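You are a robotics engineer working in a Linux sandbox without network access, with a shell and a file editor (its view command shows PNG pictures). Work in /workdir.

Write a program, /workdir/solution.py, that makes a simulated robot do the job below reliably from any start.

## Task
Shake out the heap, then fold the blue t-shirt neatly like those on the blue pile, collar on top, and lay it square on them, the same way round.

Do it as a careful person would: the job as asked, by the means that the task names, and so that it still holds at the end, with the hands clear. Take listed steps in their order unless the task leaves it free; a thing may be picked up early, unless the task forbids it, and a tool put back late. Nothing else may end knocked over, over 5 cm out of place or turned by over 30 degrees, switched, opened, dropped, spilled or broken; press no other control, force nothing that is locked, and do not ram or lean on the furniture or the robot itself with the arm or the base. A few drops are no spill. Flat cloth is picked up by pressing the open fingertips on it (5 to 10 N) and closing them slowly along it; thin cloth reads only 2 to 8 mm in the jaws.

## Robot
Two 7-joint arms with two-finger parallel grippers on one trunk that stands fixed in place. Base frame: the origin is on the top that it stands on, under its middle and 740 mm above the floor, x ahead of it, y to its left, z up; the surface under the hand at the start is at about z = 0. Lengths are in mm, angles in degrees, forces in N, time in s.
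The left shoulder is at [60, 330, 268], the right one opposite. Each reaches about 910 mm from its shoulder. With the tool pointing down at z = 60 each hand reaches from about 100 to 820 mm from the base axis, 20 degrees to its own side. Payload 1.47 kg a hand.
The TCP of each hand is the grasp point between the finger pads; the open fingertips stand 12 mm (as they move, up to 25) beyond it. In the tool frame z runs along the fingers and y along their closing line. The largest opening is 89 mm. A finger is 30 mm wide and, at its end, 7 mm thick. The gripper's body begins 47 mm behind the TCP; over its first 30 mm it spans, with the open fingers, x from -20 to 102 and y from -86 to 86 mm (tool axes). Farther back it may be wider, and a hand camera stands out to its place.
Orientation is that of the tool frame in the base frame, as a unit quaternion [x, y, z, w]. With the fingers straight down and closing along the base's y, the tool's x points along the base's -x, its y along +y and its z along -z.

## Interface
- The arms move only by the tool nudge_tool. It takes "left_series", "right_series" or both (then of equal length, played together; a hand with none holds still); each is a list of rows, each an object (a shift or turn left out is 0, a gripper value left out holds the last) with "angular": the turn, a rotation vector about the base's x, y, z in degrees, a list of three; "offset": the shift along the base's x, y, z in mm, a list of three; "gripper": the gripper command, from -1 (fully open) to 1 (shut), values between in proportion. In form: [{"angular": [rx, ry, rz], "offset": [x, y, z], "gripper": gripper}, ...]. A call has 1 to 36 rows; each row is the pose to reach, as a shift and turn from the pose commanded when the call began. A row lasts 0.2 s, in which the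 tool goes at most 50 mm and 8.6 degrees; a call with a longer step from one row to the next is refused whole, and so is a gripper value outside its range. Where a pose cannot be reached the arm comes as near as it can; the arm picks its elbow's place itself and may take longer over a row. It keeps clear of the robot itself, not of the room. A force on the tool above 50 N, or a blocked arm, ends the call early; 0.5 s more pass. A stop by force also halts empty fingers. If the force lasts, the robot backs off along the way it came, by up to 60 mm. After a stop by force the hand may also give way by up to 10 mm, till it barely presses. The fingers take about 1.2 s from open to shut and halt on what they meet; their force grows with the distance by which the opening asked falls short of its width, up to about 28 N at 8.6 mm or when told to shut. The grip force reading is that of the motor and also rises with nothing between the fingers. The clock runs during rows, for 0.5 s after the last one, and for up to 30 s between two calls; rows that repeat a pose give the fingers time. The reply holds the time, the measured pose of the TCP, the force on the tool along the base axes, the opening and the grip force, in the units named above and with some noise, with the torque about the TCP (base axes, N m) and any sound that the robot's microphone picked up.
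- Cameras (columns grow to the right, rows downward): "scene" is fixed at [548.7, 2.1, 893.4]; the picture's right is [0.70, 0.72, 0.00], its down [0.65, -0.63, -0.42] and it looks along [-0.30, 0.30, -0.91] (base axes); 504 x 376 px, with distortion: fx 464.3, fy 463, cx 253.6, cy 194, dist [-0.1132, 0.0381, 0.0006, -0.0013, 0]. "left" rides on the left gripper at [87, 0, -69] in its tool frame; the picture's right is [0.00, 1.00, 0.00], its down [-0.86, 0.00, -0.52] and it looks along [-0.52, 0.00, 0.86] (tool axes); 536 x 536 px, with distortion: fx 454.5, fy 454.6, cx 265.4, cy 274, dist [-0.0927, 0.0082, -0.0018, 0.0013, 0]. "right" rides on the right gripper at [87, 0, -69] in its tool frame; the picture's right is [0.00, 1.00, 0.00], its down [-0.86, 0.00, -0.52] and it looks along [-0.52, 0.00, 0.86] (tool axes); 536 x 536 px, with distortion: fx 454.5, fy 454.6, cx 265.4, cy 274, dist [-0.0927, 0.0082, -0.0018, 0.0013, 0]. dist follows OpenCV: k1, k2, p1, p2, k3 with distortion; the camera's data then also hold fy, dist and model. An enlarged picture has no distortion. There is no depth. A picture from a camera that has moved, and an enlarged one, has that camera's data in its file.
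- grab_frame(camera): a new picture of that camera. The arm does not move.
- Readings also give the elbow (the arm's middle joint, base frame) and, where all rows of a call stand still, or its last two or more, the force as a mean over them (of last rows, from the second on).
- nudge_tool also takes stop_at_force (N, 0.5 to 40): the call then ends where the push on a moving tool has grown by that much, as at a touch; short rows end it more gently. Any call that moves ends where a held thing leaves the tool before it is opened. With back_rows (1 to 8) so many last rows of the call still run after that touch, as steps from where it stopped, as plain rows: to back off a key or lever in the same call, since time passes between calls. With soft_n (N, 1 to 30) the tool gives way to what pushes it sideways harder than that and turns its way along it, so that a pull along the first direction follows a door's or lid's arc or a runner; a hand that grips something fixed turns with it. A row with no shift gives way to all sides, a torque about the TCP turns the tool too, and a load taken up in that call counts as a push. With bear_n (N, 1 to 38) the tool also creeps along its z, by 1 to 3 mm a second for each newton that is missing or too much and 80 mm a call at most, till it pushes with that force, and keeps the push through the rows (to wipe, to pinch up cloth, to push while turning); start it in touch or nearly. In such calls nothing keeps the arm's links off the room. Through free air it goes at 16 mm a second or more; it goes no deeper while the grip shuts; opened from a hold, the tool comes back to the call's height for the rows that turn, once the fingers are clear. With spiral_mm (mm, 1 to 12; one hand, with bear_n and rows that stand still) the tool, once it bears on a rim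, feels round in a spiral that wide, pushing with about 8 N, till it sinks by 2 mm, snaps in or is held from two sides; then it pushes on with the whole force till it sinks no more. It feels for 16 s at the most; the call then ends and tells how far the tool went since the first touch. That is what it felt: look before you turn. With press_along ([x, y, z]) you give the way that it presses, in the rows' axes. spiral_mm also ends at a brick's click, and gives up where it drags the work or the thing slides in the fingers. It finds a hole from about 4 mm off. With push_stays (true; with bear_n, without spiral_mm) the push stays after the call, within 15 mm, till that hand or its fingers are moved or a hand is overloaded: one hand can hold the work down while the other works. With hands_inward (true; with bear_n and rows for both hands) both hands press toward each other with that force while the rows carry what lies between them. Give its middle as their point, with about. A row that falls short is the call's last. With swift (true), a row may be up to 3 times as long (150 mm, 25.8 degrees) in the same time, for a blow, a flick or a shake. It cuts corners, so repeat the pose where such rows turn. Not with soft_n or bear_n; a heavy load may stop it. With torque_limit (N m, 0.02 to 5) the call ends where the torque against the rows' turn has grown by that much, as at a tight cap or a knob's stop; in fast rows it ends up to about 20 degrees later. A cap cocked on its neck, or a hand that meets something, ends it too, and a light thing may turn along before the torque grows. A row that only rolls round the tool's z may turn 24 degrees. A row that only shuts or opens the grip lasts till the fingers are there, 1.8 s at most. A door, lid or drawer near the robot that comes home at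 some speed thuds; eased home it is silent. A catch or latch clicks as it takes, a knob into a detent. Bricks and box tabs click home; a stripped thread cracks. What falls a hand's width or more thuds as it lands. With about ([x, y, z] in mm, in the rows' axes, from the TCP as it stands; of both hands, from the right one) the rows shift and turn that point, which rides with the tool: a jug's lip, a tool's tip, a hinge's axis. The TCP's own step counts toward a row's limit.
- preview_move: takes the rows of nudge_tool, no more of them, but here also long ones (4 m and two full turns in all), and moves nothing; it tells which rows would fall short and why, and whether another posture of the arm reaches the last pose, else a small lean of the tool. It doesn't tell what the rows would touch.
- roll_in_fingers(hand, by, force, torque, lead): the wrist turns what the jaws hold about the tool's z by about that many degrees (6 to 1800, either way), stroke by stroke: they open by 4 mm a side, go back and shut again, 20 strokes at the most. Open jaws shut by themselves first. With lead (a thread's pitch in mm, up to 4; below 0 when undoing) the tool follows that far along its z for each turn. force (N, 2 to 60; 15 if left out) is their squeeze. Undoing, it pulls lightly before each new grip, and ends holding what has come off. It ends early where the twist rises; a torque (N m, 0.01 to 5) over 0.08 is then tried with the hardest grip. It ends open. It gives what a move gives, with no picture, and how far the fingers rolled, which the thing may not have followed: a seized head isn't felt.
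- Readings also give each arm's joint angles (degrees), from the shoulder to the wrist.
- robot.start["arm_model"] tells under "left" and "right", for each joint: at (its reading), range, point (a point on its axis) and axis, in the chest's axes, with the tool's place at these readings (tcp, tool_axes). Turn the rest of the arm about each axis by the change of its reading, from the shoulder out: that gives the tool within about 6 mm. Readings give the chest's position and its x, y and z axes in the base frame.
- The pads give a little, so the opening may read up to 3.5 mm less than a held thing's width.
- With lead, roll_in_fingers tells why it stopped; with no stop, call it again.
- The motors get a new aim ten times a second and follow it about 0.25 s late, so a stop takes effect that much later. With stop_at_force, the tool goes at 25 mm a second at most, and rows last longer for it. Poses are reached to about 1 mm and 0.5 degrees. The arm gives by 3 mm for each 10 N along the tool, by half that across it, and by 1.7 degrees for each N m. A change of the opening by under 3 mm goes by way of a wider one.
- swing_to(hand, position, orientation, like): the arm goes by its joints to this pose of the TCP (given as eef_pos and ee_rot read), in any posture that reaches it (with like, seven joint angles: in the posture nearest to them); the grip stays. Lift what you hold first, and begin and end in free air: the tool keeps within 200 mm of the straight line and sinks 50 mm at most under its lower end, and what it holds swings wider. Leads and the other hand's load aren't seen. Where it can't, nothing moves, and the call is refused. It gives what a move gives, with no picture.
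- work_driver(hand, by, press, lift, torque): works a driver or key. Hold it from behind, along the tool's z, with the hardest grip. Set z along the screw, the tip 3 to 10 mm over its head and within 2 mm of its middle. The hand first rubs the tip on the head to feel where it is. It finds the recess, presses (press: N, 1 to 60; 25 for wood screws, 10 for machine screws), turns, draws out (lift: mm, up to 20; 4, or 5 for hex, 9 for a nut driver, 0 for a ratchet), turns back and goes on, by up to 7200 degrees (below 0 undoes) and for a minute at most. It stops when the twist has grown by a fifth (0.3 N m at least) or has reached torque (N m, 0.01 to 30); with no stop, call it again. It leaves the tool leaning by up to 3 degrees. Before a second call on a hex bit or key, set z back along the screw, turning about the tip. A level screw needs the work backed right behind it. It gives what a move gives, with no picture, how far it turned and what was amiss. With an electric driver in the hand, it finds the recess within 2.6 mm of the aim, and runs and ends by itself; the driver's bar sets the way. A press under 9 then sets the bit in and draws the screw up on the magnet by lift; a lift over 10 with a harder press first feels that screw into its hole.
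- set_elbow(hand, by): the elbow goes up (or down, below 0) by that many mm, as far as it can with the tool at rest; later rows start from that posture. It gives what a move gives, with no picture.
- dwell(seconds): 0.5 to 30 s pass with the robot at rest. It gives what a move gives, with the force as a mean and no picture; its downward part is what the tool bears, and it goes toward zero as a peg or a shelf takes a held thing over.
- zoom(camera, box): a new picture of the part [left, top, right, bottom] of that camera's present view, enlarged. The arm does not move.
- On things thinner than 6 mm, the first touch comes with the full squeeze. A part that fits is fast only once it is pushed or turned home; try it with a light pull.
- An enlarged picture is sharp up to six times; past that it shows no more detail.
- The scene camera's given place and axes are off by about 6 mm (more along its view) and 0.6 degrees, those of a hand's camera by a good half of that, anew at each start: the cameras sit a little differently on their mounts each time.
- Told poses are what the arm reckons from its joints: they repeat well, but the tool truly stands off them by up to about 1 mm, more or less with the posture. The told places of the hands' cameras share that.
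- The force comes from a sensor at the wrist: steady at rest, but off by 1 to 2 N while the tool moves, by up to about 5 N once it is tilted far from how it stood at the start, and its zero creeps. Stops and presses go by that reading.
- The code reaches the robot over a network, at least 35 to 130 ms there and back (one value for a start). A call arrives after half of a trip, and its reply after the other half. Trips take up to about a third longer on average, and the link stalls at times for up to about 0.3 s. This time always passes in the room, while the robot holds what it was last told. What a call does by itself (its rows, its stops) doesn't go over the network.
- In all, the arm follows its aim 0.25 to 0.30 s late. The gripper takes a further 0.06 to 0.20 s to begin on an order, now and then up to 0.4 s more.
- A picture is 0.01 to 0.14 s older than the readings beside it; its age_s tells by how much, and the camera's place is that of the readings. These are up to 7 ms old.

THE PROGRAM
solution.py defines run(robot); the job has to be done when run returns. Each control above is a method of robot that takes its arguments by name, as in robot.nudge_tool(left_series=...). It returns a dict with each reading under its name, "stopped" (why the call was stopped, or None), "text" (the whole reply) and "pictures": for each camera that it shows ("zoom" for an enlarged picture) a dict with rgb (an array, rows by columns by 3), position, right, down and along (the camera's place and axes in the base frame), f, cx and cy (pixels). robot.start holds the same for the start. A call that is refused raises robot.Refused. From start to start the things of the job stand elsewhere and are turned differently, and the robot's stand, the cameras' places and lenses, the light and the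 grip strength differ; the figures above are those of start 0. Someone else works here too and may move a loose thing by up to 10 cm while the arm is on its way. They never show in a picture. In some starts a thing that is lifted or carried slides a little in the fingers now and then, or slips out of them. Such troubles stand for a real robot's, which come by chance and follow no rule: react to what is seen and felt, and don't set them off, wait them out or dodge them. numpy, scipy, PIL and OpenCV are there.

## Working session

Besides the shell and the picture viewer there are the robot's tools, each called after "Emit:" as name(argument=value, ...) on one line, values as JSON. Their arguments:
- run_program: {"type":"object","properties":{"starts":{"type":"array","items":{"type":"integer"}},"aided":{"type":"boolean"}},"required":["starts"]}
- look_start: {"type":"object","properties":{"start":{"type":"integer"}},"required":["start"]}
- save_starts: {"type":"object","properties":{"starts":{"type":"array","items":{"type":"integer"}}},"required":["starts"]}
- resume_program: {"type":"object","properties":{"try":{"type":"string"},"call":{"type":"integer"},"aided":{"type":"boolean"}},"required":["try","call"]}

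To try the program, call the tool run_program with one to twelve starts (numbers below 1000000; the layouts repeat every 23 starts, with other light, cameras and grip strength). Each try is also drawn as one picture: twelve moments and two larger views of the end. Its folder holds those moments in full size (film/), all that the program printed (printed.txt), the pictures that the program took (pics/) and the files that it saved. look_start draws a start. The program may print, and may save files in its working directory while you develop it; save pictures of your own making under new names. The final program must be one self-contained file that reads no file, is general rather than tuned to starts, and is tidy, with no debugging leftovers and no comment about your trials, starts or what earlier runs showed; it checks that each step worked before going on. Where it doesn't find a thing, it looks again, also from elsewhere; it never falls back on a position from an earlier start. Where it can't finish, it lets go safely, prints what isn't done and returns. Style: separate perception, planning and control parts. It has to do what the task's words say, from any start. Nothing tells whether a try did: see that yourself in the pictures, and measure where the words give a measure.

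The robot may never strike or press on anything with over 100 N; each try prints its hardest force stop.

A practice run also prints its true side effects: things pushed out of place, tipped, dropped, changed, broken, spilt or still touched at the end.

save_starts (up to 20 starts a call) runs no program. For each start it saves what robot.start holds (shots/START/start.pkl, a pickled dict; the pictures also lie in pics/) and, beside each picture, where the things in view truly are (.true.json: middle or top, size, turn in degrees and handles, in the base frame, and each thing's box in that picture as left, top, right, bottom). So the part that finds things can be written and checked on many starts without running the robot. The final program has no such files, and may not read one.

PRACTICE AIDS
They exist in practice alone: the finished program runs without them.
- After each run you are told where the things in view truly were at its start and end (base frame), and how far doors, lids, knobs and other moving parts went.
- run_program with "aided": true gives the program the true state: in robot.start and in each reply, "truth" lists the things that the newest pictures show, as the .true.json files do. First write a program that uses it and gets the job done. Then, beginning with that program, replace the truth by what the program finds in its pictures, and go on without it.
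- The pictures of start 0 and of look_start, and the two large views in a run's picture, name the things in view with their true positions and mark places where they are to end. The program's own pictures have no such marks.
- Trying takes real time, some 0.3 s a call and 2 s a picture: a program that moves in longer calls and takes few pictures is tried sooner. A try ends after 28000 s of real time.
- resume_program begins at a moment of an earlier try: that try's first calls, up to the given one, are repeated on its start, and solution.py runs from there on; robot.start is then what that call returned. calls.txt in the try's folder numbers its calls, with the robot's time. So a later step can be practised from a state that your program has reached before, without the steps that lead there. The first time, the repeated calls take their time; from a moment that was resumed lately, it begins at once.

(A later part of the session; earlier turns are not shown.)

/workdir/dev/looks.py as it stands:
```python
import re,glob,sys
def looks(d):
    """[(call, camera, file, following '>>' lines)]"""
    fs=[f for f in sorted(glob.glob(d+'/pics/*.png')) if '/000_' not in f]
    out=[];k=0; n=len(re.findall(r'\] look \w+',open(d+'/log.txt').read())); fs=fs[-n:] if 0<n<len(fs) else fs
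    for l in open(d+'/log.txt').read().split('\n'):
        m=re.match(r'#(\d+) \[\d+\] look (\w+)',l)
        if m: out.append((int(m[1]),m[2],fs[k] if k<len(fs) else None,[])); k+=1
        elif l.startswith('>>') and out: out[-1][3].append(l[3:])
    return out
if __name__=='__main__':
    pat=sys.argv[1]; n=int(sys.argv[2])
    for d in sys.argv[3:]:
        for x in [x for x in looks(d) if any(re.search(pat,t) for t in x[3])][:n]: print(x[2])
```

```bash
cd /workdir/dev; cat parts/d_cloth.py
```

```text
# ---------------------------------------------------------------------------------------------------
# Planning: the cloth
# ---------------------------------------------------------------------------------------------------

PINCH_GAP = 34.0
PINCH_HEIGHT = 6.0
HEM_GRIP = 142.0
SLEEVE_GRIP = 244.0
FOLD_GRIP = 14.0

# Paths of the hands as (s, z) in the frame where the shirt is to lie.
HANG, HANG_SHAKEN = (230, 425), (90, 395)
LAY = [(90, 345), (400, 35), (420, 10)]
RAISE = (230, 475)
FLING = [(270, 465), (-10, 465), (-10, 465), (120, 355), (400, 45), (425, 10)]
SHORT_FLING = [(270, 465), (70, 465), (70, 465), (140, 345), (400, 45), (425, 10)]


@dataclass
class Workplace:
    """Where the shirt is to lie, and on which side of it (+1 or -1 in t) the left hand works."""
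    frame: Frame
    left_side: int
    margin: float
    outline: np.ndarray


class Room:
    """A quick planar model of where cloth may lie and of where a hand can work."""

    def __init__(self, planner, pile, things):
        self.arms, self.table, self.pile = planner.arms, planner.table, pile
        self.things = cKDTree(np.vstack([things, [(1e4, 1e4)]]))
        self.posts = [arm.shoulder[:2] for arm in self.arms.values()] + [MAST.centres[0, :2]]
        self.pile_hand = min(HANDS, key=lambda hand: norm(pile.centre - self.arms[hand].shoulder[:2]))

    def margin(self, points):
        return np.min([self.table.inside(points) - 10, self.pile.distance(points) - 10,
                       self.things.query(points, distance_upper_bound=150)[0] - 30]
                      + [norm(points - post) - 75 for post in self.posts], 0)

    def reach(self, hand, xy, z):
        arm = self.arms[hand]
        base = arm.shoulder[:2]
        radius = norm(xy - base)
        outward = (xy - base) / radius[:, None]
        out, up = radius - arm.wrist_aside, z + 25 + arm.wrist_behind - arm.shoulder[2]
        span = np.hypot(out, up)
        bend = np.arccos(np.clip((arm.upper_arm ** 2 + span ** 2 - arm.forearm ** 2) / (2 * arm.upper_arm * span), -1, 1))
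        elbow = base + outward * (arm.upper_arm * np.cos(np.arctan2(up, out) + bend))[:, None]
        return np.min([arm.upper_arm + arm.forearm - 10 - span, radius - 215,
                       self.table.wall_distance(xy) - 85, self.table.wall_distance(base + outward * out[:, None]) - 125,
                       self.table.wall_distance(elbow) - 120, self.beside(hand, xy, MAST.centres[0, :2]) - 85,
                       norm(xy - MAST.centres[0, :2]) - 125,
                       norm(xy - self.arms[other(hand)].shoulder[:2]) - 170], 0)

    def beside(self, hand, xy, points):
        """How far points lie from the line between a shoulder and its hand."""
        base = self.arms[hand].shoulder[:2]
        share = np.clip(((points - base) * (xy - base)).sum(-1) / norm(xy - base) ** 2, 0, 1)
        return norm(base + share[:, None] * (xy - base) - points)


class WorkplaceFinder:
    """Rates all places and headings on the table."""

    def __init__(self, room):
        self.arms, self.room = room.arms, room
        middles = np.stack(np.meshgrid(np.arange(100, 700, 20.0), np.arange(-500, 500, 20.0)), -1).reshape(-1, 2)
        middles = middles[room.table.inside(middles) > 200]
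        self.angles = np.repeat(np.arange(0, 360, 7.5), len(middles))
        self.origins = np.tile(middles, (48, 1)) - SHIRT_LENGTH / 2 * direction(self.angles)

    def at(self, s, t):
        return self.origins + s * direction(self.angles) + t * direction(self.angles + 90)

    def both(self, left, right, z):
        """The margin with the two hands at (s, t) places, their arms not crossed."""
        left, right = self.at(*left), self.at(*right)
        apart = np.minimum(self.room.beside("left", left, right), self.room.beside("right", right, left))
        (lx, ly), (rx, ry) = (left - self.arms["right"].shoulder[:2]).T, (right - self.arms["right"].shoulder[:2]).T
        (ax, ay), (bx, by) = (left - self.arms["left"].shoulder[:2]).T, (right - self.arms["left"].shoulder[:2]).T
        crossed = (rx * ly - ry * lx < 0) & (bx * ay - by * ax < 0)
        return np.min([self.room.reach("left", left, z), self.room.reach("right", right, z), np.where(crossed, -200, apart - 100)], 0)

    def either(self, moves):
        """The margin of two-handed moves (first place, second place, z), whichever hand takes which."""
        return np.maximum(np.min([self.both(a, b, z) for a, b, z in moves], 0),
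                          np.min([self.both(b, a, z) for a, b, z in moves], 0))

    def free(self, outline):
        points = [self.at(s, t) for share in (1, 0.4) for s, t in densify(outline * [1.0, share], 60 / share)]
        return self.room.margin(np.array(points)).min(0)

    def best(self, outline, margins, half_span, path):
        """The best place with the left hand on either side, the better first; a far worse one is left out."""
        places, room = [], self.free(outline)
        for side in (1, -1):
            rated = np.array([room] + margins + [self.both((s, side * half_span), (s, -side * half_span), z) for s, z in path])
            i = np.argmin(np.exp(-np.clip(rated, -300, 300) / 15).sum(0))
            frame = Frame(self.origins[i], self.angles[i])
            places.append(Workplace(frame, side, float(rated[:, i].min()), frame.world(outline)))
        places.sort(key=lambda place: -place.margin)
        return [place for place in places if place.margin > min(-10.0, places[0].margin - 10)]

    def for_shaking(self):
        outline = np.array([(120, -170), (430, -260), (430, 260), (120, 170)])
        return self.best(outline, [], SLEEVE_GRIP, [HANG, HANG_SHAKEN] + LAY)

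    def for_folding(self):
        to_pile = self.room.pile.frame.at(-150, 0) - self.at(225, 0)
        facing_pile = -(to_pile * direction(self.angles)).sum(-1) / np.maximum(norm(to_pile), 150)
        margins = [self.room.reach(self.room.pile_hand, self.at(225, 0), 0), 30 + 25 * facing_pile,
                   self.either([((s, 72), (s, -72), 10) for s in (425, 40)])]
        margins += [self.either([((120, side * 225), (415, side * 150), 0), ((120, -side * 50), (415, 0), 10)])
                    for side in (1, -1)]
        return self.best(OUTLINE, margins, HEM_GRIP, [RAISE] + FLING)


@dataclass
class Grip:
    """Where to pinch: the place, the heading from the edge into the cloth, the opening and the tips' height.

    The hand creeps inward as it shuts, by as much as the inner finger is not to pull at the top layer.
    """
    xy: np.ndarray
    inward: float
    gap: float = PINCH_GAP
    z: float = PINCH_HEIGHT
    lean: tuple = (0.0, 0.0)
    creep: float = 0.0

    def pose(self, xy=None, z=None, turn=0.0, gap=0.0):
        return fingertips(self.xy if xy is None else xy, self.z if z is None else z, self.inward + turn, gap, self.lean)


def with_leans(grips):
    """The grips as they are, then with the hands leaning to either side, which gains room and reach."""
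    for leans in sorted(itertools.product((0, 18, -18), repeat=len(grips)), key=np.count_nonzero):
        yield [replace(grip, lean=lean * direction(grip.inward + 90)) for grip, lean in zip(grips, leans)]


def approach_steps(grips):
    return [Step(tuple(g.pose(z=HOVER - 20, gap=g.gap) for g in grips)), Step(tuple(g.pose(gap=g.gap) for g in grips))]


def release_steps(last, gap, wipes=()):
    """Open, stroke the edges flat along the wipes, and rise."""
    steps = [Step(tuple(p.moved(gap=gap) for p in last.poses), least_rows=3)]
    pairs = list(itertools.zip_longest(steps[0].poses, wipes, fillvalue=np.zeros(2)))
    if wipes:
        steps.append(Step(tuple(p.moved(wipe, 15, gap=gap) for p, wipe in pairs)))
    return steps + [Step(tuple(p.moved(1.5 * wipe, max(90, HOVER - p.position[2]), gap=gap) for p, wipe in pairs))]


def end_grips(patch):
    """Grips at the two ends of the cloth."""
    axis = np.linalg.eigh(np.cov(patch.points.T))[1][:, 1]
    return [Grip(patch.extreme(sign * axis, 12), heading(-sign * axis)) for sign in (1, -1)]


def edge_grip(patch, point):
    inward = heading(patch.points[norm(patch.points - point) < 45].mean(0) - point)
    return Grip(point + 8 * direction(inward), inward)


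def corner_grips(patch, dice):
    """Pairs of grips at corners, in an order of chance that favours those that a hem or a seam may join."""
    def unlike_hem(pair):
        length = norm(pair[0].xy - pair[1].xy)
        hollow = np.abs(patch.depth_at(np.linspace(pair[0].xy, pair[1].xy, 9))).max()
        return abs(length - 290) + 2 * min(hollow, 60) + dice.uniform(0, 120)

    pairs = itertools.combinations([edge_grip(patch, corner) for corner in patch.corners()], 2)
    return sorted(([a, b] for a, b in pairs if 140 < norm(a.xy - b.xy) < 2 * SLEEVE_GRIP), key=unlike_hem)[:4]


def shoulder_grips(patch, chest):
    """Grips at the outermost points on both sides of a frame on the chest."""
    s, t = chest.local(patch.outline).T
    return [edge_grip(patch, patch.outline[np.argmax(side * t - 2 * np.maximum(0, np.abs(s + 15) - 30))]) for side in (1, -1)]


def drag_ways(patch, ends, goal, room):
    """Pairs of a grip and a way to draw it, first those that lead toward the goal over clear ground."""
    def cost(option):
        grip, way = option
        ground = room.margin(grip.xy + np.outer(np.linspace(0.3, 1, 8), way)).min()
        return norm(grip.xy + way - goal) + 5 * max(0.0, 50 - ground)

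    length = np.clip(norm(goal - patch.centre) - 60, 80, 220)
    ways = length * direction(heading(goal - patch.centre) + np.arange(-90, 91, 30))
    return sorted(itertools.product(ends, ways), key=cost)


class Carry:
    """Poses of two grips, the left hand's first, that hold the shirt between them across a workplace."""

    def __init__(self, grips, place):
        self.grips, self.place = grips, place
        line = grips[0].xy - grips[1].xy
        self.middle, self.half = grips[0].xy - line / 2, norm(line) / 2
        self.line = 90 + wrap(heading(line) - 90)
        self.turn = 90 + wrap(place.frame.angle + 90 * place.left_side - 90) - self.line

    def step(self, middle, z, share=1.0, **options):
        arm = self.half * direction(self.line + share * self.turn)
        grips = [replace(grip, lean=np.multiply(grip.lean, 1 - share)) for grip in self.grips]
        return Step(tuple(grip.pose(middle + sign * arm, z, share * self.turn) for grip, sign in zip(grips, (1, -1))),
                    **options)

    def through(self, path, **options):
        return [self.step(self.place.frame.at(s, 0), z, **options) for s, z in path]

    def shake(self):
        return self.through([HANG_SHAKEN, HANG_SHAKEN, HANG, HANG] * 3, pace=149.0, swift=True)


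@dataclass
class Fold:
    """Pinched edges carried inward by their travels, on arcs about the crease, and drawn apart to stay taut."""
    grips: list
    travels: list
    landing: float
    tension: float = 0.0
    reaching: float = 0.0

    @property
    def wipes(self):
        return [18.0 * direction(grip.inward) for grip in self.grips]

    def leaning(self):
        return [replace(self, grips=grips) for grips in with_leans(self.grips)]

    def parts(self):
        return [replace(self, grips=[grip], travels=[travel]) for grip, travel in zip(self.grips, self.travels)]

    def steps(self, deeper=(0.0, 0.0)):
        """The steps, for pinches that were set so much deeper into the cloth than planned."""
        steps, apart = [], self.tension * unit(self.grips[0].xy - self.grips[-1].xy)
        for angle in (30, 60, 90, 120, 150, 170, 180):
            poses = []
            for grip, travel, depth, sign in zip(self.grips, self.travels, deeper, (1, -1)):
                ahead = depth + 14 + (travel - 2 * depth - 14) * (1 - np.cos(np.radians(angle))) / 2
                rise = (travel - 6) / 2 * np.sin(np.radians(angle)) * (0.85 if travel > 200 else 1.0)
                xy = grip.xy + ahead * direction(grip.inward) + sign * apart * min(1.0, angle / 60)
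                lean = grip.lean + self.reaching * angle / 180 * direction(grip.inward)
                poses.append(replace(grip, lean=lean).pose(xy, rise + self.landing * angle / 180))
            steps.append(Step(tuple(poses), least_rows=2))
        return steps


def sleeve_fold(patch, frame):
    """Fold the sleeves that lie out in along the side seams."""
    grips, travels = [], []
    for side in (1, -1):
        deep = frame.local(patch.view.xy[patch.depth > 11]) * [1, side]
        upper = deep[deep[:, 0] < 230]
        s, t = upper[upper[:, 1] > upper[:, 1].max() - 8].mean(0)
        if t > SHIRT_HALF_WIDTH + 22:
            grips.append(Grip(frame.at(s, side * t), frame.angle - 90 * side))
            travels.append(2 * (t - SHIRT_HALF_WIDTH) - 16 + np.interp(t, (180, 225), (20, 0)))
    print("sleeves", [frame.local(g.xy).round().tolist() for g in grips])  # dbg
    return Fold(grips, travels, 12.0)


def side_fold(patch, frame, side, width):
    """Fold a side in by its shoulder and its hem corner, toward a strip of a width that tapers to the hem."""
    inward = frame.angle - 90 * side
    hem = edge_along(patch, frame.at(300, side * 130), frame.angle) + 300
    shoulder, corner = [(s, edge_along(patch, frame.at(s, 0), inward + 180) - 10) for s in (110, hem - 25)]
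    opposite = np.mean([edge_along(patch, frame.at(s, 0), inward) for s in (110, 180, 250)])
    crease = width / 2 + (np.clip(width / 2 - opposite, -8, 8) if opposite < 120 else 0.0)
    return Fold([Grip(frame.at(s, side * t), inward) for s, t in (shoulder, corner)],
                [2 * (shoulder[1] - crease) - 7, corner[1] + SHIRT_HALF_WIDTH - 2 * crease - 24], 12.0)


def half_folds(patch, strip):
    """Ways to fold a strip by its shoulders over its hem; the hands lean apart and ahead to get room."""
    frame, sides = strip.frame, (1, -1)
    for reaching, lean in itertools.product((0, 12, 24), (11, 17)):
        t = min(72.0, strip.width / 2 - 13)
        starts = [100 - edge_along(patch, frame.at(100, side * t), frame.angle + 180, 6) + 14 for side in sides]
        grips = [Grip(frame.at(s, side * t), frame.angle, 44.0, 8.0, -side * lean * frame.across)
                 for s, side in zip(starts, sides)]
        yield Fold(grips, [max(strip.length, SHIRT_LENGTH - 11) - 2 * s for s in starts], 24.0, 6.0, reaching)


def turning_steps(grips):
    """Lift a flat shirt by grips at one side and lay it down in the same place on its other face."""
    return [Step(tuple(grip.pose(grip.xy + ahead * direction(grip.inward), z) for grip in grips))
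            for ahead, z in ((0, 60), (190, 430), (70, 345), (340, 35), (360, 10))]


class Tow:
    """Draws a folded shirt by its fold over the table and up onto the pile, from the collar's end.

    It is never let hang, for its sides would spring open. Like a trailer it turns about a point behind the hand.
    """

    TRAIL = 150.0
    HEIGHT = 35.0

    def __init__(self, bundle, pile):
        self.bundle, self.pile, frame = bundle, pile, bundle.frame
        xy = frame.at(bundle.length - FOLD_GRIP, 0)
        self.at_pile = pile.distance(xy) < 40
        self.grip = Grip(xy, frame.angle + 180, 44.0, 9.0 + self.at_pile * (pile.height + 8), creep=18.0)

    def bundle_at(self, xy, yaw):
        """Where the shirt lies when the hand that draws it is at a place."""
        ahead = Frame(xy, yaw - 90)
        return replace(self.bundle, frame=Frame(ahead.at(FOLD_GRIP - self.bundle.length, 0), ahead.angle))

    def track(self, run_up, lead_out, lead_in):
        """The turning point's frames on a Bezier curve from where it lies to a place before the pile."""
        start, goal = self.grip.xy - self.TRAIL * self.bundle.frame.along, self.pile.frame.at(-run_up, 0)
        knots = np.array([start, start + lead_out * self.bundle.frame.along, goal - lead_in * self.pile.frame.along, goal])
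        k = np.linspace(0, 1, 200)[:, None]
        points = np.hstack([(1 - k) ** 3, 3 * k * (1 - k) ** 2, 3 * k * k * (1 - k), k ** 3]) @ knots
        headings = [self.bundle.frame.angle, *map(heading, np.diff(points, axis=0)[1:]), self.pile.frame.angle]
        angles = np.degrees(np.unwrap(np.radians(headings)))
        progress = np.r_[0, np.cumsum(norm(np.diff(points, axis=0)) / 50 + np.abs(np.diff(angles)) / 15)]
        picks = np.linspace(0, progress[-1], int(progress[-1]) + 2)
        return [Frame(np.array([x, y]), angle)
                for x, y, angle in zip(*(np.interp(picks, progress, values) for values in (*points.T, angles)))]

    def tracks(self, room):
        """Tracks, first those with clear ground, easy reach, little turning and a straight run at the pile."""
        if self.at_pile:
            return [[]]
        body = Box(Frame(np.array([self.TRAIL + FOLD_GRIP - self.bundle.length, 0]), 0), self.bundle.length - 40, self.bundle.width)
        outline, rated = densify(body.corners(), 60), []
        for run_up, *leads in itertools.product((70, 100, 140, 180, 220, 280), *[(15, 60, 110, 160, 220, 320)] * 2):
            frames = self.track(run_up, *leads)
            turns = np.abs(np.diff([frame.angle for frame in frames]))
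            twisting = np.maximum(0, turns - 0.6 * norm(np.diff([frame.origin for frame in frames], axis=0))).sum()
            ground = room.margin(np.vstack([frame.world(outline) for frame in frames[1:-3] or frames])).min()
            reach = room.reach(room.pile_hand, np.array([frame.at(self.TRAIL, 0) for frame in frames]), self.HEIGHT).min()
            rated.append((twisting + 0.3 * turns.sum() + 0.6 * max(0, 180 - run_up) - 4 * min(0.0, ground + 10) - 6 * min(0.0, reach - 10), frames))
        return [frames for _, frames in sorted(rated, key=lambda option: option[0])[:8]]

    def steps_onto_pile(self, track):
        """The steps along a track and over the pile; the last one sets the fold down."""
        start, pile = self.bundle.frame.angle, self.pile
        path = [(frame.at(self.TRAIL, 0), frame.angle - start) for frame in track]
        turn = path[-1][1] if path else wrap(pile.frame.angle - start)
        now = pile.frame.local(path[-1][0] if path else self.grip.xy)[0]
        end = (pile.length + self.bundle.length) / 2 - FOLD_GRIP - 4
        path += [(pile.frame.at(s, 0), turn) for s in (-30, 70) if s > now + 15]
        heights = [np.interp(pile.distance(xy), (-70, 30, 130), (pile.height + 80, pile.height + 60, self.HEIGHT)) for xy, _ in path]
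        return [Step((self.grip.pose(xy, z, yaw),), 28.0) for (xy, yaw), z in zip(path, heights)] + [
            Step((self.grip.pose(pile.frame.at(max(now, end - 25), 0), pile.height + 45, turn),), 25.0),
            Step((self.grip.pose(pile.frame.at(end, 0), pile.height + 20, turn),), 15.0)]

    def steps_along(self, track):
        """The steps along a track that ends on the table."""
        start, last = self.bundle.frame.angle, track[-1]
        return [Step((self.grip.pose(frame.at(self.TRAIL + ahead, 0), z, frame.angle - start),), 28.0)
                for frame, ahead, z in [(frame, 0, self.HEIGHT) for frame in track] + [(last, 15, 14.0)]]


def ways_off_pile(patch, pile, goal):
    """A grip at the near end of the cloth on the pile, with steps that bring it to a goal; the highest way first."""
    end, before = patch.extreme(-pile.frame.along, 15) + 12 * pile.frame.along, pile.frame.at(-150, 0)
    grip = Grip(end, pile.frame.angle, 44.0, 9.0 + (pile.height + 8) * (pile.distance(end) < 30))
    for top, beyond in itertools.product((400, 280, 160), (120, 0)):
        path = (end, 0.6 * top), (before, top), (goal, top), (goal + beyond * unit(goal - before), 30)
        yield grip, [Step((grip.pose(xy, z),)) for xy, z in path]


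def smoothing_steps(frame, z, gaps, drift=0.0):
    """The fingertips at a frame's origin, opening across it and drifting aside by a share of that."""
    return [Step((fingertips(frame.at(0, drift * (gap - gaps[0])), z, frame.angle + 90, gap),)) for gap in gaps]
```

```bash
cd /workdir/dev; cat parts/e_control.py
```

```text
# ---------------------------------------------------------------------------------------------------
# Control
# ---------------------------------------------------------------------------------------------------

class Hands:
    """Moves the arms and checks that they did as they were told."""

    HOLDING = 1.0
    FIRM = 2.1

    def __init__(self, robot, planner):
        self.robot, self.planner = robot, planner
        self.reading = robot.start
        self.gaps = {hand: self.opening(hand) for hand in HANDS}

    def opening(self, hand):
        return self.reading[hand + "_finger_gap"]

    def stances(self):
        return {hand: self.planner.arms[hand].stance(np.array(self.reading[hand + "_joint angles"])) for hand in HANDS}

    def pose(self, hand, near_yaw=0.0):
        axes = Rotation.from_quat(self.reading[hand + "_ee_rot"]).as_matrix()
        return Pose.of(np.array(self.reading[hand + "_eef_pos"]), axes, self.gaps[hand], near_yaw)

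    def shot(self, camera, picture=None):
        picture = picture or self.robot.grab_frame(camera=camera)["pictures"][camera]
        links = Spheres.join([MAST] + [stance.links() if hand == camera else stance.body(self.gaps[hand])
                                       for hand, stance in self.stances().items()])
        return Shot(picture, camera in HANDS, Spheres(links.centres, links.radii + 5))

    def _call(self, control, **arguments):
        try:
            self.reading = control(**arguments)
        except self.robot.Refused as refusal:
            raise Setback(f"the robot refused a move: {refusal}") from refusal

    def follow(self, steps, **options):
        """Pass through steps whose poses are keyed by hand. Cloth that slips out does not end the motion."""
        for swift, group in itertools.groupby(steps, lambda step: step.swift):
            group = list(group)
            poses, rows = {hand: self.pose(hand, pose.yaw) for hand, pose in group[0].poses.items()}, []
            for step in group:
                n = max([step.least_rows] + [int(np.ceil(max(norm(goal.position - poses[hand].position) / step.pace,
                                                             poses[hand].turn_to(goal) / 8.0)))
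                                             for hand, goal in step.poses.items()])
                rows += [{hand: poses[hand].toward(goal, (i + 1) / n) for hand, goal in step.poses.items()}
                         for i in range(n)]
                poses = step.poses
            for first in range(0, len(rows), 36):
                self._send(rows[first:first + 36], **options, **({"swift": True} if swift else {}))
                if self.reading["stopped"] and "stop_at_force" in options:
                    return
                if self.reading["stopped"]:
                    raise Setback(self.reading["stopped"])
                for hand, goal in rows[first:first + 36][-1].items():
                    if norm(goal.position - self.pose(hand).position) > 14:
                        raise Setback(f"the {hand} hand fell short of its goal")

    def _send(self, rows, **options):
        series = {}
        for hand in rows[0]:
            if self.planner.nears_wall(hand, self.stances()[hand], [row[hand] for row in rows]):
                raise Setback(f"the {hand} arm would come too near a wall")
            start = self.pose(hand, rows[0][hand].yaw)
            series[hand + "_series"] = [{
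                "offset": (row[hand].position - start.position).tolist(),
                "angular": np.degrees(turn_vector(row[hand].axes @ start.axes.T)).tolist(),
                "gripper": float(np.clip(1 - 2 * row[hand].gap / OPEN, -1, 1))} for row in rows]
        self._call(self.robot.nudge_tool, **series, **options)
        self.gaps.update({hand: pose.gap for hand, pose in rows[-1].items()})

    def set_gaps(self, gaps):
        poses = {hand: self.pose(hand).moved(gap=gap) for hand, gap in gaps.items() if abs(gap - self.gaps[hand]) > 3}
        if poses:
            self.follow([Step(poses)])

    def rise(self):
        """Lift the hands that are low: straight up, or else away from the other arm."""
        def lift(hand, aside):
            pose, post = self.pose(hand), self.planner.arms[other(hand)].shoulder
            return pose.moved(aside * unit((pose.position - post)[:2]), HOVER - pose.position[2])

        for aside in (0.0, 100.0):
            low = {hand: lift(hand, aside) for hand in HANDS if self.pose(hand).position[2] < HOVER - 40}
            try:
                return self.follow([Step(low)] if low else [])
            except Setback:
                if aside:
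                    raise

    def swing(self, hand, goal):
        """Go to a stance by the joints, in pieces short enough for the tool to keep near a straight line."""
        arm, start = self.planner.arms[hand], self.stances()[hand]
        middle = arm.stance((start.joints + goal.joints) / 2)
        for stance in [middle] * int(norm(middle.tcp - (start.tcp + goal.tcp) / 2) > 130) + [goal]:
            try:
                self.reading = self.robot.swing_to(hand=hand, position=stance.tcp.tolist(), like=stance.joints.tolist(),
                                                   orientation=Rotation.from_matrix(stance.axes).as_quat().tolist())
            except self.robot.Refused:
                print("refused", hand, self.stances()[hand].joints.round(), stance.joints.round(), self.stances()[other(hand)].joints.round())  # dbg
                self.glide(hand, stance)
            if self.reading["stopped"] or norm(self.pose(hand).position - stance.tcp) > 14:
                raise Setback(f"the {hand} arm did not finish its swing")

    def glide(self, hand, goal):
        """Lead the tool, in rows, along the way that a swing to a stance would take."""
        arm, start, poses = self.planner.arms[hand], self.stances()[hand], [self.pose(hand)]
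        for joints in np.linspace(start.joints, goal.joints, 3 + int(np.abs(goal.joints - start.joints).max() / 30))[1:]:
            stance = arm.stance(joints)
            poses.append(Pose.of(stance.tcp, stance.axes, self.gaps[hand], poses[-1].yaw))
        self.follow([Step({hand: pose}) for pose in poses[1:]])

    def travel(self, goals):
        """Bring the arms to stances; a hand without one stays."""
        self.rise()
        stances = self.stances()
        goals = {hand: goals[hand] if hand in goals and np.abs(goals[hand].joints - now.joints).max() > 1 else now
                 for hand, now in stances.items()}
        for hand, goal in self.planner.route(stances, goals):
            self.swing(hand, goal)

    def pinch(self, grips):
        """Press the open fingertips on the cloth and shut them slowly along it."""
        series, shares = {}, np.array([0, 0, 0, 0.2, 0.4, 0.6, 0.8, 1, 1, 1])
        for hand, grip in grips.items():
            series[hand + "_series"] = [{"gripper": float(1 - 2 * grip.gap * (1 - shut) / OPEN),
                                         "offset": lifted(grip.creep * crept * direction(grip.inward), 0).tolist(),
                                         "angular": [0, 0, 0.3 * (i % 2)]}
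                                        for i, (shut, crept) in enumerate(zip(shares[1:], shares))]
            self.gaps[hand] = 0.0
        self._call(self.robot.nudge_tool, bear_n=6, **series)

    def take(self, down, grips):
        """Go down to poses keyed by hand and pinch. A hand with a poor hold tries again deeper; tells by how much."""
        deeper = dict.fromkeys(down, 0.0)
        for attempt in range(3):
            if attempt:
                self.follow([Step({hand: self.pose(hand, pose.yaw).moved(z=4, gap=pose.gap) for hand, pose in down.items()},
                                  least_rows=2),
                             Step({hand: pose.moved(z=25) for hand, pose in down.items()})])
                down = {hand: pose.moved(7 * direction(grips[hand].inward)) for hand, pose in down.items()}
                deeper.update({hand: 7.0 * attempt for hand in down})
            self.follow([Step(down)])
            self.pinch({hand: grips[hand] for hand in down})
            print("pinch", {hand: self.opening(hand) for hand in down})  # dbg
            down = {hand: pose for hand, pose in down.items() if self.opening(hand) < self.FIRM}
            if not down:
                break
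        if any(self.opening(hand) < self.HOLDING for hand in down):
            raise Setback("the fingers got no hold of the cloth")
        return list(deeper.values())

    def release(self, hands, gap, wipes=()):
        steps = release_steps(Step(tuple(self.pose(hand) for hand in hands)), gap, wipes)
        self.follow([replace(step, poses=dict(zip(hands, step.poses))) for step in steps])

    def check_hold(self, hands):
        if any(self.opening(hand) < self.HOLDING for hand in hands):
            raise Setback("the cloth slipped out of the fingers")
```

```bash
cd /workdir/dev; sed -n 1,260p parts/f_job.py
```

```text
# ---------------------------------------------------------------------------------------------------
# The job
# ---------------------------------------------------------------------------------------------------

class Job:
    """Each stage looks at the shirt, does one thing to it and names the stage that comes next."""

    ROUNDS = 70

    def __init__(self, robot):
        self.robot = robot
        self.planner = ArmPlanner(robot.start)
        self.hands = Hands(robot, self.planner)
        self.ground = Ground()
        self.pile = self.region = self.patch = self.frame = self.workplaces = self.towed = None
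        self.shakes = self.sleeve_folds = self.smoothings = 0
        self.on_pile = False
        self.areas_flung = []
        self.open_sides = ()
        self.dice = np.random.default_rng(0)

    def run(self):
        stage, setbacks = self.survey, 0
        for _ in range(self.ROUNDS):
            try:
                stage, setbacks = stage(), 0
            except Setback as setback:
                print(f"Setback: {setback}")
                self.let_go()
                setbacks += 1
                if setbacks == 3 and stage != self.survey:
                    stage, setbacks = self.start_over("the last step failed three times"), 0
            if stage is None:
                return True
        return False

    def start_over(self, reason):
        print(f"Starting over: {reason}.")
        self.shakes, self.areas_flung = self.shakes + 1, []
        return self.take_off if self.on_pile else self.spread

    # Looking

    def view(self, region, height=0.0, cell=2.0):
        hand, goals = self.planner.viewpoint(region, self.hands.stances())
        self.hands.travel(goals)
        self.hands.set_gaps({hand: OPEN})
        shot, half = self.hands.shot(hand), np.ptp(region, axis=0).max() / 2 + 110
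        self.ground.add(shot)
        return hand, TopView(shot, (region.min(0) + region.max(0)) / 2, half, height, cell)

    def look_round(self):
        """Pictures all round, for which only the wrists turn."""
        shots = [self.hands.shot(camera) for camera in ("scene",) + HANDS]
        for hand in HANDS:
            arm, joints = self.planner.arms[hand], self.hands.stances()[hand].joints
            rolls = sorted(wrap(joints[6] + np.array([120.0, 240.0])).clip(-165, 165), key=lambda r: abs(r - joints[6]))
            for roll in rolls:
                self.hands.swing(hand, arm.stance(np.r_[joints[:6], roll]))
                shots.append(self.hands.shot(hand))
        for shot in shots:
            self.ground.add(shot)
        return shots

    def ground_in(self, view, with_pile=False):
        """The part of a view that shows the table, without the pile unless that is asked for."""
        allowed = self.planner.table.inside(view.xy) > -20
        if self.pile is not None and not with_pile:
            share = (self.pile.height - view.height) / (view.camera[2] - view.height)
            on_top = view.xy + share * (view.camera[:2] - view.xy)
            allowed &= (self.pile.distance(view.xy) > 18) & (self.pile.distance(on_top) > 18)
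        return allowed

    def cloth_in(self, view, with_pile=False):
        return view.patches(self.ground_in(view, with_pile))

    def survey(self):
        self.pile = None
        shots = self.look_round()
        self.planner.table = find_table(shots)
        print("table", [(round(heading(n)), round(o)) for n, o in self.planner.table.edges], len(self.planner.table.walls))  # dbg
        patches = [p for shot in shots for p in self.cloth_in(TopView(shot, (400, 100), 650, 30.0, 2.5))]
        piles = [box for box in map(folded_shirt, patches) if box is not None]
        if not piles:
            piles = [Box(Frame(p.emblem.mean(0) - [110, 0], 0), 220, 220, 30.0)
                     for p in sorted(patches, key=lambda p: -len(p.emblem))[:1] if len(p.emblem) > 100]
        if not piles:
            self.look_elsewhere()
            raise Setback("the pile is not in sight")
        self.pile = piles[0]
        self.measure_pile(with_height=True)
        self.region = self.search(shots)
        return self.spread

    def look_elsewhere(self):
        """Bring a camera over some other part of the table, for the next look round."""
        spots = self.dice.uniform((150, -450), (650, 450), (40, 2))
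        self.view(surroundings(spots[self.planner.table.inside(spots).clip(0, 120).argmax()][None], 100))

    def search(self, shots):
        """The region of the largest piece of cloth, other than the pile, that the shots show."""
        patches = [p for shot in shots for p in self.cloth_in(TopView(shot, (400, 100), 650, 10.0, 4.0))]
        if not patches:
            self.look_elsewhere()
            raise Setback("the shirt is not in sight")
        return surroundings(max(patches, key=lambda p: p.area * (1.0 if p.whole else 0.5)).outline, 35)

    def measure_pile(self, with_height=False):
        for margin in (45, 130):
            hand, view = self.view(densify(self.pile.corners(margin), 50), self.pile.height, 1.5)
            found = [p for p in self.cloth_in(view, with_pile=True) if p.whole and folded_shirt(p)]
            if found:
                break
        else:
            raise Setback("the pile is not where it was")
        patch = min(found, key=lambda p: norm(p.centre - self.pile.centre))
        if with_height:
            patch = self.at_true_height(hand, patch)
        self.pile = self.planner.pile = folded_shirt(patch)
        self.workplaces = None
        print("pile", self.pile.centre.round(), round(self.pile.frame.angle, 1), round(self.pile.length), round(self.pile.width), round(self.pile.height))  # dbg

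    def at_true_height(self, hand, patch):
        """The pile's patch redrawn at its own height, which a second view from beside the first gives."""
        def redrawn(shot, height):
            found = self.cloth_in(TopView(shot, patch.centre, 220, height, 1.5), with_pile=True)
            found = [p for p in found if 0.8 < len(p.emblem) / len(patch.emblem) < 1.25]
            if not found:
                raise Setback("the pile could not be measured")
            return min(found, key=lambda p: norm(p.centre - patch.centre))

        points = lifted(surroundings(patch.emblem, 40), patch.view.height)
        self.hands.follow([Step({hand: self.planner.beside(hand, self.hands.stances(), self.hands.pose(hand), points)})])
        height = emblem_height(patch, redrawn(self.hands.shot(hand), patch.view.height))
        return redrawn(patch.view.shot, height)

    def shirt(self):
        """The shirt as it lies now."""
        for attempt in range(4):
            if self.patch is not None:
                break
            if self.region is None:
                self.region = self.search(self.look_round())
            patches = self.cloth_in(self.view(self.region, 4.0)[1])
            if not patches:
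                self.region = None
            elif patches[0].whole or attempt == 3:
                self.patch, self.region = patches[0], surroundings(patches[0].outline, 35)
            else:
                self.region = surroundings(patches[0].outline, 60)
        if self.patch is None:
            raise Setback("the shirt is not in sight")
        return self.patch

    def room(self):
        return Room(self.planner, self.pile, self.ground.things(self.planner.table))

    def places(self):
        """The workplaces for shaking and for folding, on ground that has been seen to be clear."""
        for _ in range(3 if self.workplaces is None else 0):
            finder = WorkplaceFinder(self.room())
            self.workplaces = {"shake": finder.for_shaking(), "fold": finder.for_folding()}
            regions = [surroundings(places[0].outline, 30) for places in self.workplaces.values()]
            print("places", len(self.ground.things(self.planner.table)), [(p.frame.origin.round().tolist(), p.frame.angle, round(p.margin)) for ps in self.workplaces.values() for p in ps], [round(self.ground.share_unseen(r), 2) for r in regions])  # dbg
            unseen = max(regions, key=self.ground.share_unseen)
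            if self.ground.share_unseen(unseen) < 0.12:
                break
            self.view(unseen)
        return self.workplaces

    # Handling

    def best_of(self, options):
        """Of (grips, steps, hands, extra) options, the first that can be done with ease, else the easiest."""
        best = None
        for grips, steps, choices, extra in options:
            plan = self.planner.plan(approach_steps(grips) + steps + release_steps(steps[-1], 30.0),
                                     self.hands.stances(), choices)
            print("  plan", plan.hands, plan.turns, round(max(plan.margin, -999)))  # dbg
            if plan.margin > -8 and (best is None or plan.margin > best[1].margin):
                best = grips, plan, extra
            if plan.margin > 5:
                break
        return best

    def set_out(self, plan, gaps):
        """Bring the plan's hands to their first stances, and an idle one out of their way."""
        goals = dict(zip(plan.hands, plan.stances))
        for idle in set(HANDS) - set(plan.hands):
            now = self.hands.stances()[idle]
            goals[idle], room = self.planner.out_of_the_way([now] + self.planner.resting_places(idle, now), plan.swept.gap_to)
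            if room < -10:
                raise Setback(f"the {idle} arm cannot get out of the way")
        self.hands.set_gaps(dict(zip(plan.hands, gaps)))
        self.hands.travel(goals)

    def grasp(self, grips, plan):
        """Bring the hands over the grips, see that the cloth is still there, and pinch it."""
        patch, self.patch = self.shirt(), None
        self.set_out(plan, [grip.gap for grip in grips])
        for hand, grip in zip(plan.hands, grips):
            view = TopView(self.hands.shot(hand), grip.xy, 70, patch.view.height)
            if differs(patch, view, self.ground_in(view, self.on_pile) & (norm(view.xy - grip.xy) < 60)):
                self.region = surroundings(patch.outline, 100)
                raise Setback("the cloth has been moved")
        return self.hands.take(plan.assign(approach_steps(grips))[1].poses, dict(zip(plan.hands, grips)))

    def let_go(self):
        """Lower what the hands hold, open them and lift them clear."""
        self.patch = None
        shut = [hand for hand in HANDS if self.hands.gaps[hand] < 10]
        poses = {hand: self.hands.pose(hand) for hand in shut if self.hands.opening(hand) > Hands.HOLDING}
        try:
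            if poses:
                floor = {hand: 45 + self.pile.height * (self.pile.distance(p.position[:2]) < 40) for hand, p in poses.items()}
                self.region = None
                self.hands.follow([Step({hand: p.moved(z=min(0.0, floor[hand] - p.position[2])) for hand, p in poses.items()})])
        except Setback as setback:
            print(f"Setback: {setback}")
        try:
            self.hands.set_gaps({hand: PINCH_GAP for hand in shut})
            self.hands.rise()
        except Setback as setback:
            print(f"Setback: {setback}")

    # Spreading

    def spread(self):
        self.places()
        patch = self.shirt()
        hem = find_hem(patch) if self.shakes else None
        print("spread: area", round(patch.area / 1000), "hem", hem and round(hem[1]), "print", patch.shows_print())  # dbg
        if self.areas_flung and self.lies_flat(patch):
            if not patch.shows_print():
                self.open_sides, self.sleeve_folds = (1, -1), 0
                return self.fold_sleeves
            self.turn_over(patch)
        elif hem is None:
            self.shake_out(patch, patch.print_frame())
        elif patch.area < max(self.areas_flung, default=0) + 4000:
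            self.shake_out(patch, Frame(hem[0].at(-320, 0), hem[0].angle))
        else:
            self.fling(patch, *hem)
        return self.spread

    def lies_flat(self, patch):
        self.frame, misfit = fit_shirt(patch, self.frame)
        length = self.frame.local(patch.outline)[:, 0].max()
        print("  flat? length", round(length), "misfit", round(misfit, 1), self.frame)  # dbg
        return misfit < 6.5 and length > SHIRT_LENGTH - 45 and patch.area > 122000

    def shake_out(self, patch, chest=None):
        """Take the cloth at two places, draw it taut, shake it and lay it down."""
        heaped, again = patch.area < 45000, self.shakes > 0
        pairs = ([] if heaped or not again else corner_grips(patch, self.dice)) + [end_grips(patch)]
        if chest and patch.area > 78000 and self.dice.uniform() < 0.8:
            pairs.insert(0, shoulder_grips(patch, chest))
        places = self.places()["shake"] + self.places()["fold"] * again

        def options():
```

```bash
cd /workdir/dev; sed -n 260,510p parts/f_job.py
```

```text
        def options():
            leaning = list(with_leans(pairs[-1]))[1:]
            for pair, place, order in itertools.product(pairs + leaning, places, (1, -1)):
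                carry = Carry(pair[::order], place)
                carry.half -= 8 * (not heaped)
                lift = [carry.step(carry.middle, 125, 0.0)]
                carry.half += np.clip(185 - carry.half, 0, 60) * (heaped and not again)
                lift += carry.through([HANG])
                narrow = carry.through(LAY + [HANG]) * again
                carry.half = SLEEVE_GRIP
                wide = carry.through([HANG]) + carry.shake() + carry.through(LAY)
                yield carry.grips, lift + narrow + wide, [HANDS], (lift, carry)

        found = self.best_of(options())
        if found is None:
            return self.drag(pairs[-1])
        grips, plan, (lift, carry) = found
        self.grasp(grips, plan)
        self.shakes, self.areas_flung = self.shakes + 1, []
        self.hands.follow(plan.assign(lift))
        self.hands.check_hold(HANDS)
        self.hands.follow(plan.assign(carry.through([HANG], pace=20.0)), stop_at_force=2.7)
        carry.half = norm(self.hands.pose("left").position - self.hands.pose("right").position) / 2
        self.hands.follow(plan.assign(carry.shake() + carry.through(LAY)))
        self.hands.release(HANDS, 30.0)
        self.region = carry.place.frame.world(densify(np.array([(90, -190), (460, -300), (460, 300), (90, 190)]), 50))

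    def drag(self, ends):
        """Draw the cloth by one of its ends toward the workplace."""
        middle = self.places()["fold"][0].frame.at(230, 0)

        def options():
            for grip, way in drag_ways(self.patch, ends, middle, self.room()):
                steps = [Step((grip.pose(z=40),)), Step((grip.pose(grip.xy + way, 30),)), Step((grip.pose(grip.xy + way, 12),))]
                yield [grip], steps, None, (steps, way)

        found = self.best_of(options())
        if found is None:
            raise Setback("the cloth is out of reach")
        grips, plan, (steps, way) = found
        outline = self.patch.outline
        self.grasp(grips, plan)
        self.hands.follow(plan.assign(steps))
        self.hands.release(plan.hands, 30.0)
        self.region = surroundings(np.vstack([outline, outline + way]), 35)

    def fling(self, patch, hem, width):
        """Take the hem by its corners, shake the shirt and throw it out on its front."""
        corners = [Grip(hem.at(edge_along(patch, hem.at(-60, t), hem.angle) - 60 - 8, t), hem.angle + 180)
                   for t in (width / 2 - 18, 18 - width / 2)]
        face_down = -1 if patch.shows_print() else 1

        def options(flip):
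            for pair, path, place in itertools.product(with_leans(corners), (FLING, SHORT_FLING), self.places()["fold"]):
                carry = Carry(pair[::flip * place.left_side], place)
                lift = [carry.step(carry.middle, 60, 0.0)]
                carry.half = min(carry.half + 4, HEM_GRIP)
                lift += [carry.step(place.frame.at(RAISE[0], 0), 225, 0.5)] + carry.through([RAISE])
                throw = carry.through(path, pace=140.0, swift=True)
                yield carry.grips, lift + throw, [HANDS], (place, lift, throw)

        found = self.best_of(options(face_down)) or self.best_of(options(-face_down))
        if found is None:
            return self.shake_out(patch)
        grips, plan, (place, lift, throw) = found
        self.grasp(grips, plan)
        self.hands.follow(plan.assign(lift))
        self.hands.check_hold(HANDS)
        self.hands.follow(plan.assign(throw))
        self.hands.release(HANDS, 30.0, [20.0 * place.frame.along] * 2)
        self.frame = place.frame
        self.areas_flung.append(patch.area)
        self.region = surroundings(place.frame.world(OUTLINE), 35)

    def turn_over(self, patch):
        folds = [fold for side in (1, -1) for fold in side_fold(patch, self.frame, side, self.pile.width).leaning()]
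        found = self.best_of((fold.grips, turning_steps(fold.grips), None, None) for fold in folds)
        if found is None:
            return self.shake_out(patch)
        grips, plan, _ = found
        self.grasp(grips, plan)
        self.areas_flung = []
        self.hands.follow(plan.assign(turning_steps(grips)))
        self.hands.release(plan.hands, 30.0)

    # Folding

    def fold(self, folds, by_parts=()):
        """Do the first of the folds that is in reach; failing that, the parts one after the other."""
        found = self.best_of((fold.grips, fold.steps(), None, fold) for fold in folds)
        if found is not None:
            grips, plan, fold = found
            self.hands.follow(plan.assign(fold.steps(self.grasp(grips, plan))))
            self.hands.release(plan.hands, 22.0, fold.wipes)
        elif by_parts:
            for part in by_parts:
                self.fold(part.leaning())
        else:
            raise Setback("the edge to be folded is out of reach")

    def still_flat(self, patch):
        self.frame, misfit = fit_shirt(patch, self.frame, self.open_sides)
        print("side: misfit", round(misfit, 1), self.frame)  # dbg
        return misfit < 9 and not patch.shows_print()

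    def fold_sleeves(self):
        patch = self.shirt()
        if not self.still_flat(patch):
            return self.start_over("the shirt no longer lies flat")
        fold = sleeve_fold(patch, self.frame)
        if not fold.grips:
            return self.fold_side
        self.sleeve_folds += 1
        if self.sleeve_folds > 3:
            return self.start_over("a sleeve does not stay folded in")
        self.fold([fold], fold.parts())
        return self.fold_sleeves

    def fold_side(self):
        patch = self.shirt()
        if not self.still_flat(patch):
            return self.start_over("the shirt no longer lies flat")
        fold = side_fold(patch, self.frame, self.open_sides[0], self.pile.width + 9)
        self.fold(fold.leaning(), fold.parts())
        self.open_sides = self.open_sides[1:]
        return self.fold_side if self.open_sides else self.fold_half

    def fold_half(self):
        patch = self.shirt()
        strip = fit_box(patch, self.frame.angle)
        frame = strip.frame
        print("half: strip", round(strip.length), round(strip.width), "out", round(strip.distance(patch.outline).max()), [(s, round(edge_along(patch, frame.at(s, 0), frame.angle + 90)), round(edge_along(patch, frame.at(s, 0), frame.angle - 90))) for s in (60, 130, 200, 300, 400)])  # dbg
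        flaw = shape_flaw(patch, strip, SHIRT_LENGTH, self.pile.width + 4)
        if flaw:
            return self.start_over(flaw)
        self.fold(half_folds(patch, strip))
        self.region = densify(Box(Frame(frame.at(strip.length / 2, 0), frame.angle), strip.length / 2, strip.width).corners(50), 50)
        return self.transfer

    # Stacking

    def transfer(self):
        if self.on_pile:
            self.patch = self.pile_top()
            return self.tow(self.towed)
        self.measure_pile()
        patch = self.shirt()
        bundle = folded_shirt(patch)
        if bundle is None:
            print("transfer: none")  # dbg
            return self.start_over("the last fold went awry")
        print("transfer: bundle", round(bundle.length), round(bundle.width), "out", round(bundle.distance(patch.outline).max()), "emblem", len(patch.emblem) and bundle.frame.local(patch.emblem.mean(0)).round(), len(patch.emblem) * 4)  # dbg
        flaw = shape_flaw(patch, bundle, self.pile.length + 6, self.pile.width + 11)
        return self.start_over(flaw) if flaw else self.tow(bundle)

    def tow(self, bundle):
        """Draw the folded shirt onto the pile, or a part of the way if that takes more than one grip."""
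        tow = Tow(bundle, self.pile)
        tracks = tow.tracks(self.room())

        def best(ways):
            return self.best_of(([tow.grip], steps, None, steps) for steps in ways)

        whole = best(map(tow.steps_onto_pile, tracks))
        found = whole or best(tow.steps_along(track[:len(track) // parts])
                              for parts in (2, 3, 5) for track in tracks if len(track) > 3 * parts)
        if found is None:
            raise Setback("the pile is out of reach")
        grips, plan, steps = found
        self.grasp(grips, plan)
        try:
            self.hands.follow(plan.assign(steps[:-1]))
            self.hands.check_hold(plan.hands)
            self.hands.follow(plan.assign(steps[-1:]), stop_at_force=2.5)
        finally:
            end = self.hands.pose(plan.hands[0])
            self.towed = tow.bundle_at(end.position[:2], end.yaw - plan.turns[0])
            self.region = densify(self.towed.corners(50), 50)
            self.on_pile, self.smoothings = self.pile.distance(end.position[:2]) < 25, 0
        self.hands.release(plan.hands, 35.0)
        return self.inspect if whole else self.transfer

    def pile_top(self):
        """The cloth that lies on the pile, together with the pile."""
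        for margin in (45, 150):
            view = self.view(densify(self.pile.corners(margin), 50), self.pile.height + 18, 1.5)[1]
            patches = [p for p in self.cloth_in(view, with_pile=True) if p.depth_at(self.pile.centre[None])[0] > 0]
            if patches and (patches[0].whole or margin > 45):
                return patches[0]
        raise Setback("the pile is not where it was")

    def inspect(self):
        patch = self.pile_top()
        stacking = Stacking.of(patch, self.pile)
        if stacking is None:
            return self.start_over("the print does not show")
        box, local = fit_box(patch, self.pile.frame.angle), self.pile.frame.local(patch.outline)  # dbg
        print("inspect: box", round(box.length), round(box.width), round(box.frame.angle - self.pile.frame.angle, 1), "s", local[:, 0].min().round(), (local[:, 0].max() - self.pile.length).round(), "t", (local[:, 1].min() + self.pile.width / 2).round(), (local[:, 1].max() - self.pile.width / 2).round(), "emblem", stacking.emblem.round(), round(len(patch.emblem) * 2.25), "slack", round(stacking.slack), "skew", round(stacking.skew))  # dbg
        if stacking.slack > 4 and stacking.overhang < 24 and self.smoothings < 2:
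            self.smooth(stacking)
            return self.inspect
        return self.start_over(stacking.flaw()) if stacking.flaw() else None

    def smooth(self, stacking):
        """Set the fingertips lightly on both sides of the ridge and spread them, more to the side that has room."""
        frame = Frame(self.pile.frame.world(stacking.emblem + [25 * self.smoothings - 25, 0]), self.pile.frame.angle)
        floor, gap = self.pile.height + 6, np.interp(stacking.slack, (4, 12), (56, 32))
        self.smoothings += 1
        rehearsal = smoothing_steps(frame, HOVER - 20, [gap]) + smoothing_steps(frame, floor, [gap, OPEN])
        plan = self.planner.plan(rehearsal, self.hands.stances())
        if plan.margin < 0:
            return
        hand = plan.hands[0]
        self.set_out(plan, [gap])
        self.hands.follow(plan.assign(smoothing_steps(frame, floor + 42, [gap])))
        touch = plan.assign([replace(rehearsal[1], pace=10.0)])
        self.hands.follow(touch, stop_at_force=2)
        z = floor + self.hands.pose(hand).position[2] - touch[0].poses[hand].position[2]
        print("  contact", round(z - floor))  # dbg
        self.hands.follow(plan.assign(smoothing_steps(frame, z, [*np.arange(gap, OPEN, 6), OPEN, OPEN, OPEN],
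                                                      np.clip(-stacking.aside / 20, -0.4, 0.4))))
        self.hands.rise()

    def take_off(self):
        """Draw the shirt off the pile by its near end and lay it on the table."""
        self.patch = self.pile_top()
        middle = self.places()["shake"][0].frame.at(260, 0)
        found = self.best_of(([grip], steps, None, steps) for grip, steps in ways_off_pile(self.patch, self.pile, middle))
        if found is None:
            raise Setback("the pile is out of reach")
        grips, plan, steps = found
        self.grasp(grips, plan)
        self.hands.follow(plan.assign(steps))
        self.hands.check_hold(plan.hands)
        self.hands.release(plan.hands, 30.0)
        self.on_pile = False
        self.measure_pile()
        self.region = surroundings(np.array([middle]), 230)
        return self.spread


def run(robot):
    if not Job(robot).run():
        print("Not done: the shirt does not lie neatly folded on the pile.")
```

```bash
cd /workdir/dev; cat seq.py; cat ed.py; ls ../runs | tail -30; cat devrun.py | head -80
```

```text
"""seq.py size run.. : crops of all the looks that were followed by a report"""
import sys,glob,re; sys.path.insert(0,'/workdir/dev')
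from looks import looks
import cv2,numpy as np
S=int(sys.argv[1]); out=[]
for r in sys.argv[2:]:
  for d in sorted(glob.glob(f'/workdir/runs/{r}*')):
    for x in looks(d):
        tag=[t.split()[0] for t in x[3] if re.match(r'\s*(spread|sleeves|side:|half:|transfer:|inspect|look:)',t)]
        if not tag or not x[2]: continue
        im=cv2.imread(x[2]); hsv=cv2.cvtColor(im,cv2.COLOR_BGR2HSV); m=((hsv[...,0]>90)&(hsv[...,0]<115)&(hsv[...,1]>90)).astype(np.uint8)
        if m.sum()<50: continue
        k,lab,st,c=cv2.connectedComponentsWithStats(m); i=1+np.argmax(st[1:,4]); cx,cy=st[i,0]+st[i,2]/2,st[i,1]+st[i,3]/2; h=int(max(st[i,2:4])/2+14)
        y=cv2.resize(cv2.getRectSubPix(im,(2*h,2*h),(cx,cy)),(S,S),interpolation=cv2.INTER_AREA); cv2.putText(y,f'{d[-4:]} #{x[0]} {tag[-1]}',(3,14),0,.45,(0,0,255),1,cv2.LINE_AA); out.append(y)
w=min(1500//S,len(out))
while len(out)%w: out.append(out[0]*0)
cv2.imwrite('/workdir/view/a.png',np.vstack([np.hstack(out[i:i+w]) for i in range(0,len(out),w)]))
def sub(f,a,b,n=1):
    f='/workdir/dev/parts/'+{'a':'a_head.py','b':'b_perception.py','c':'c_arms.py','d':'d_cloth.py','e':'e_control.py','f':'f_job.py'}[f]
    s=open(f).read(); assert s.count(a)>=1,(f,a[:80]); assert n==0 or s.count(a)==1,('many',a[:80]); open(f,'w').write(s.replace(a,b))
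043_start2454
043_start2455
043_start2456
043_start2457
043_start2459
043_start2460
044_start2461
044_start2462
044_start2463
044_start2464
044_start2465
044_start2467
044_start2469
044_start2470
044_start2472
044_start2473
044_start2476
044_start2481
045_start2485
045_start2486
045_start2487
045_start2490
045_start2492
045_start2493
045_start2495
045_start2497
045_start2498
045_start2503
045_start2504
045_start2505
import os,time,builtins,traceback,shutil,numpy as np
shutil.copy('/workdir/dev/main.py','main_used.py')
import main
T0=time.time()
def log(*a):
    with open('log.txt','a') as f: builtins.print(*a,file=f)
main.print=lambda *a:log('>>',*a)
def runno(): return int(os.getcwd().split('/')[-1].split('_')[0])
def startno(): return int(os.getcwd().split('start')[-1].split('_')[0])
class Proxy:
    def __init__(s,r): s.r=r; s.start=r.start; s.Refused=r.Refused; s.n=0; s.seen=None; s.tr(r.start)
    def tr(s,l):
        for t in l.get('truth',[]) or []:
            if t['name']=='blue t-shirt':
                k={k:v for k,v in t.items() if k not in('name','box')}
                if k!=s.seen: log('   T',k); s.seen=k
            elif t['name']=='folded blue t-shirt' and t['centre'][2]>25:
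                k=(t['centre'],t['yaw'])
                if k!=getattr(s,'pile',None) if 'pile' in s.__dict__ else True: log('   P',k); s.pile=k
    def __getattr__(s,name):
        f=getattr(s.r,name)
        def call(**kw):
            s.n+=1
            try: l=f(**kw)
            except s.r.Refused as e: log(f'#{s.n} {name} REFUSED {e}'); raise
            if name=='grab_frame': log(f'#{s.n} [{time.time()-T0:.0f}] look',kw['camera']); s.tr(l); return l
            extra=[x[:200] for x in l['text'].split('\n') if not any(x.startswith(k) for k in('hardest','stops so','left_','right_','time','chest','left joints','right joints'))]
            rows=len(kw.get('left_series') or kw.get('right_series') or [])
            st=' '.join(f"{h[0]}{[int(x) for x in l[h+'_eef_pos']]} g{l[h+'_finger_gap']} F{np.linalg.norm(l[h+'_wrist_force']):.0f}" for h in('left','right'))
            j=''
            if name=='swing_to': j=f" {kw['hand'][0]} dq{np.abs(np.array(l[kw['hand']+'_joint angles'])-kw['like']).max():.0f} {[int(x) for x in l[kw['hand']+'_joint angles']]}"
            if extra: j+=f" J{l['left_joint angles']}{l['right_joint angles']}"
            log(f"#{s.n} [{time.time()-T0:.0f}] t={l['time']} {name[:5]} {rows or ''} {[k for k in kw if k in('swift','bear_n','stop_at_force')] or ''} {st}{j} {extra or ''}")
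            return l
        return call
def run(robot):
    try:
        import variant; variant.apply(main,runno(),startno(),log)
        main.run(Proxy(robot))
    except variant.Stop: pass
    except Exception: log(traceback.format_exc()); builtins.print(traceback.format_exc()[-300:])
```

```bash
cd /workdir/dev; python3 seq.py 210 045_start2495 045_start2498 045_start2487
```

```text
(no output)
```

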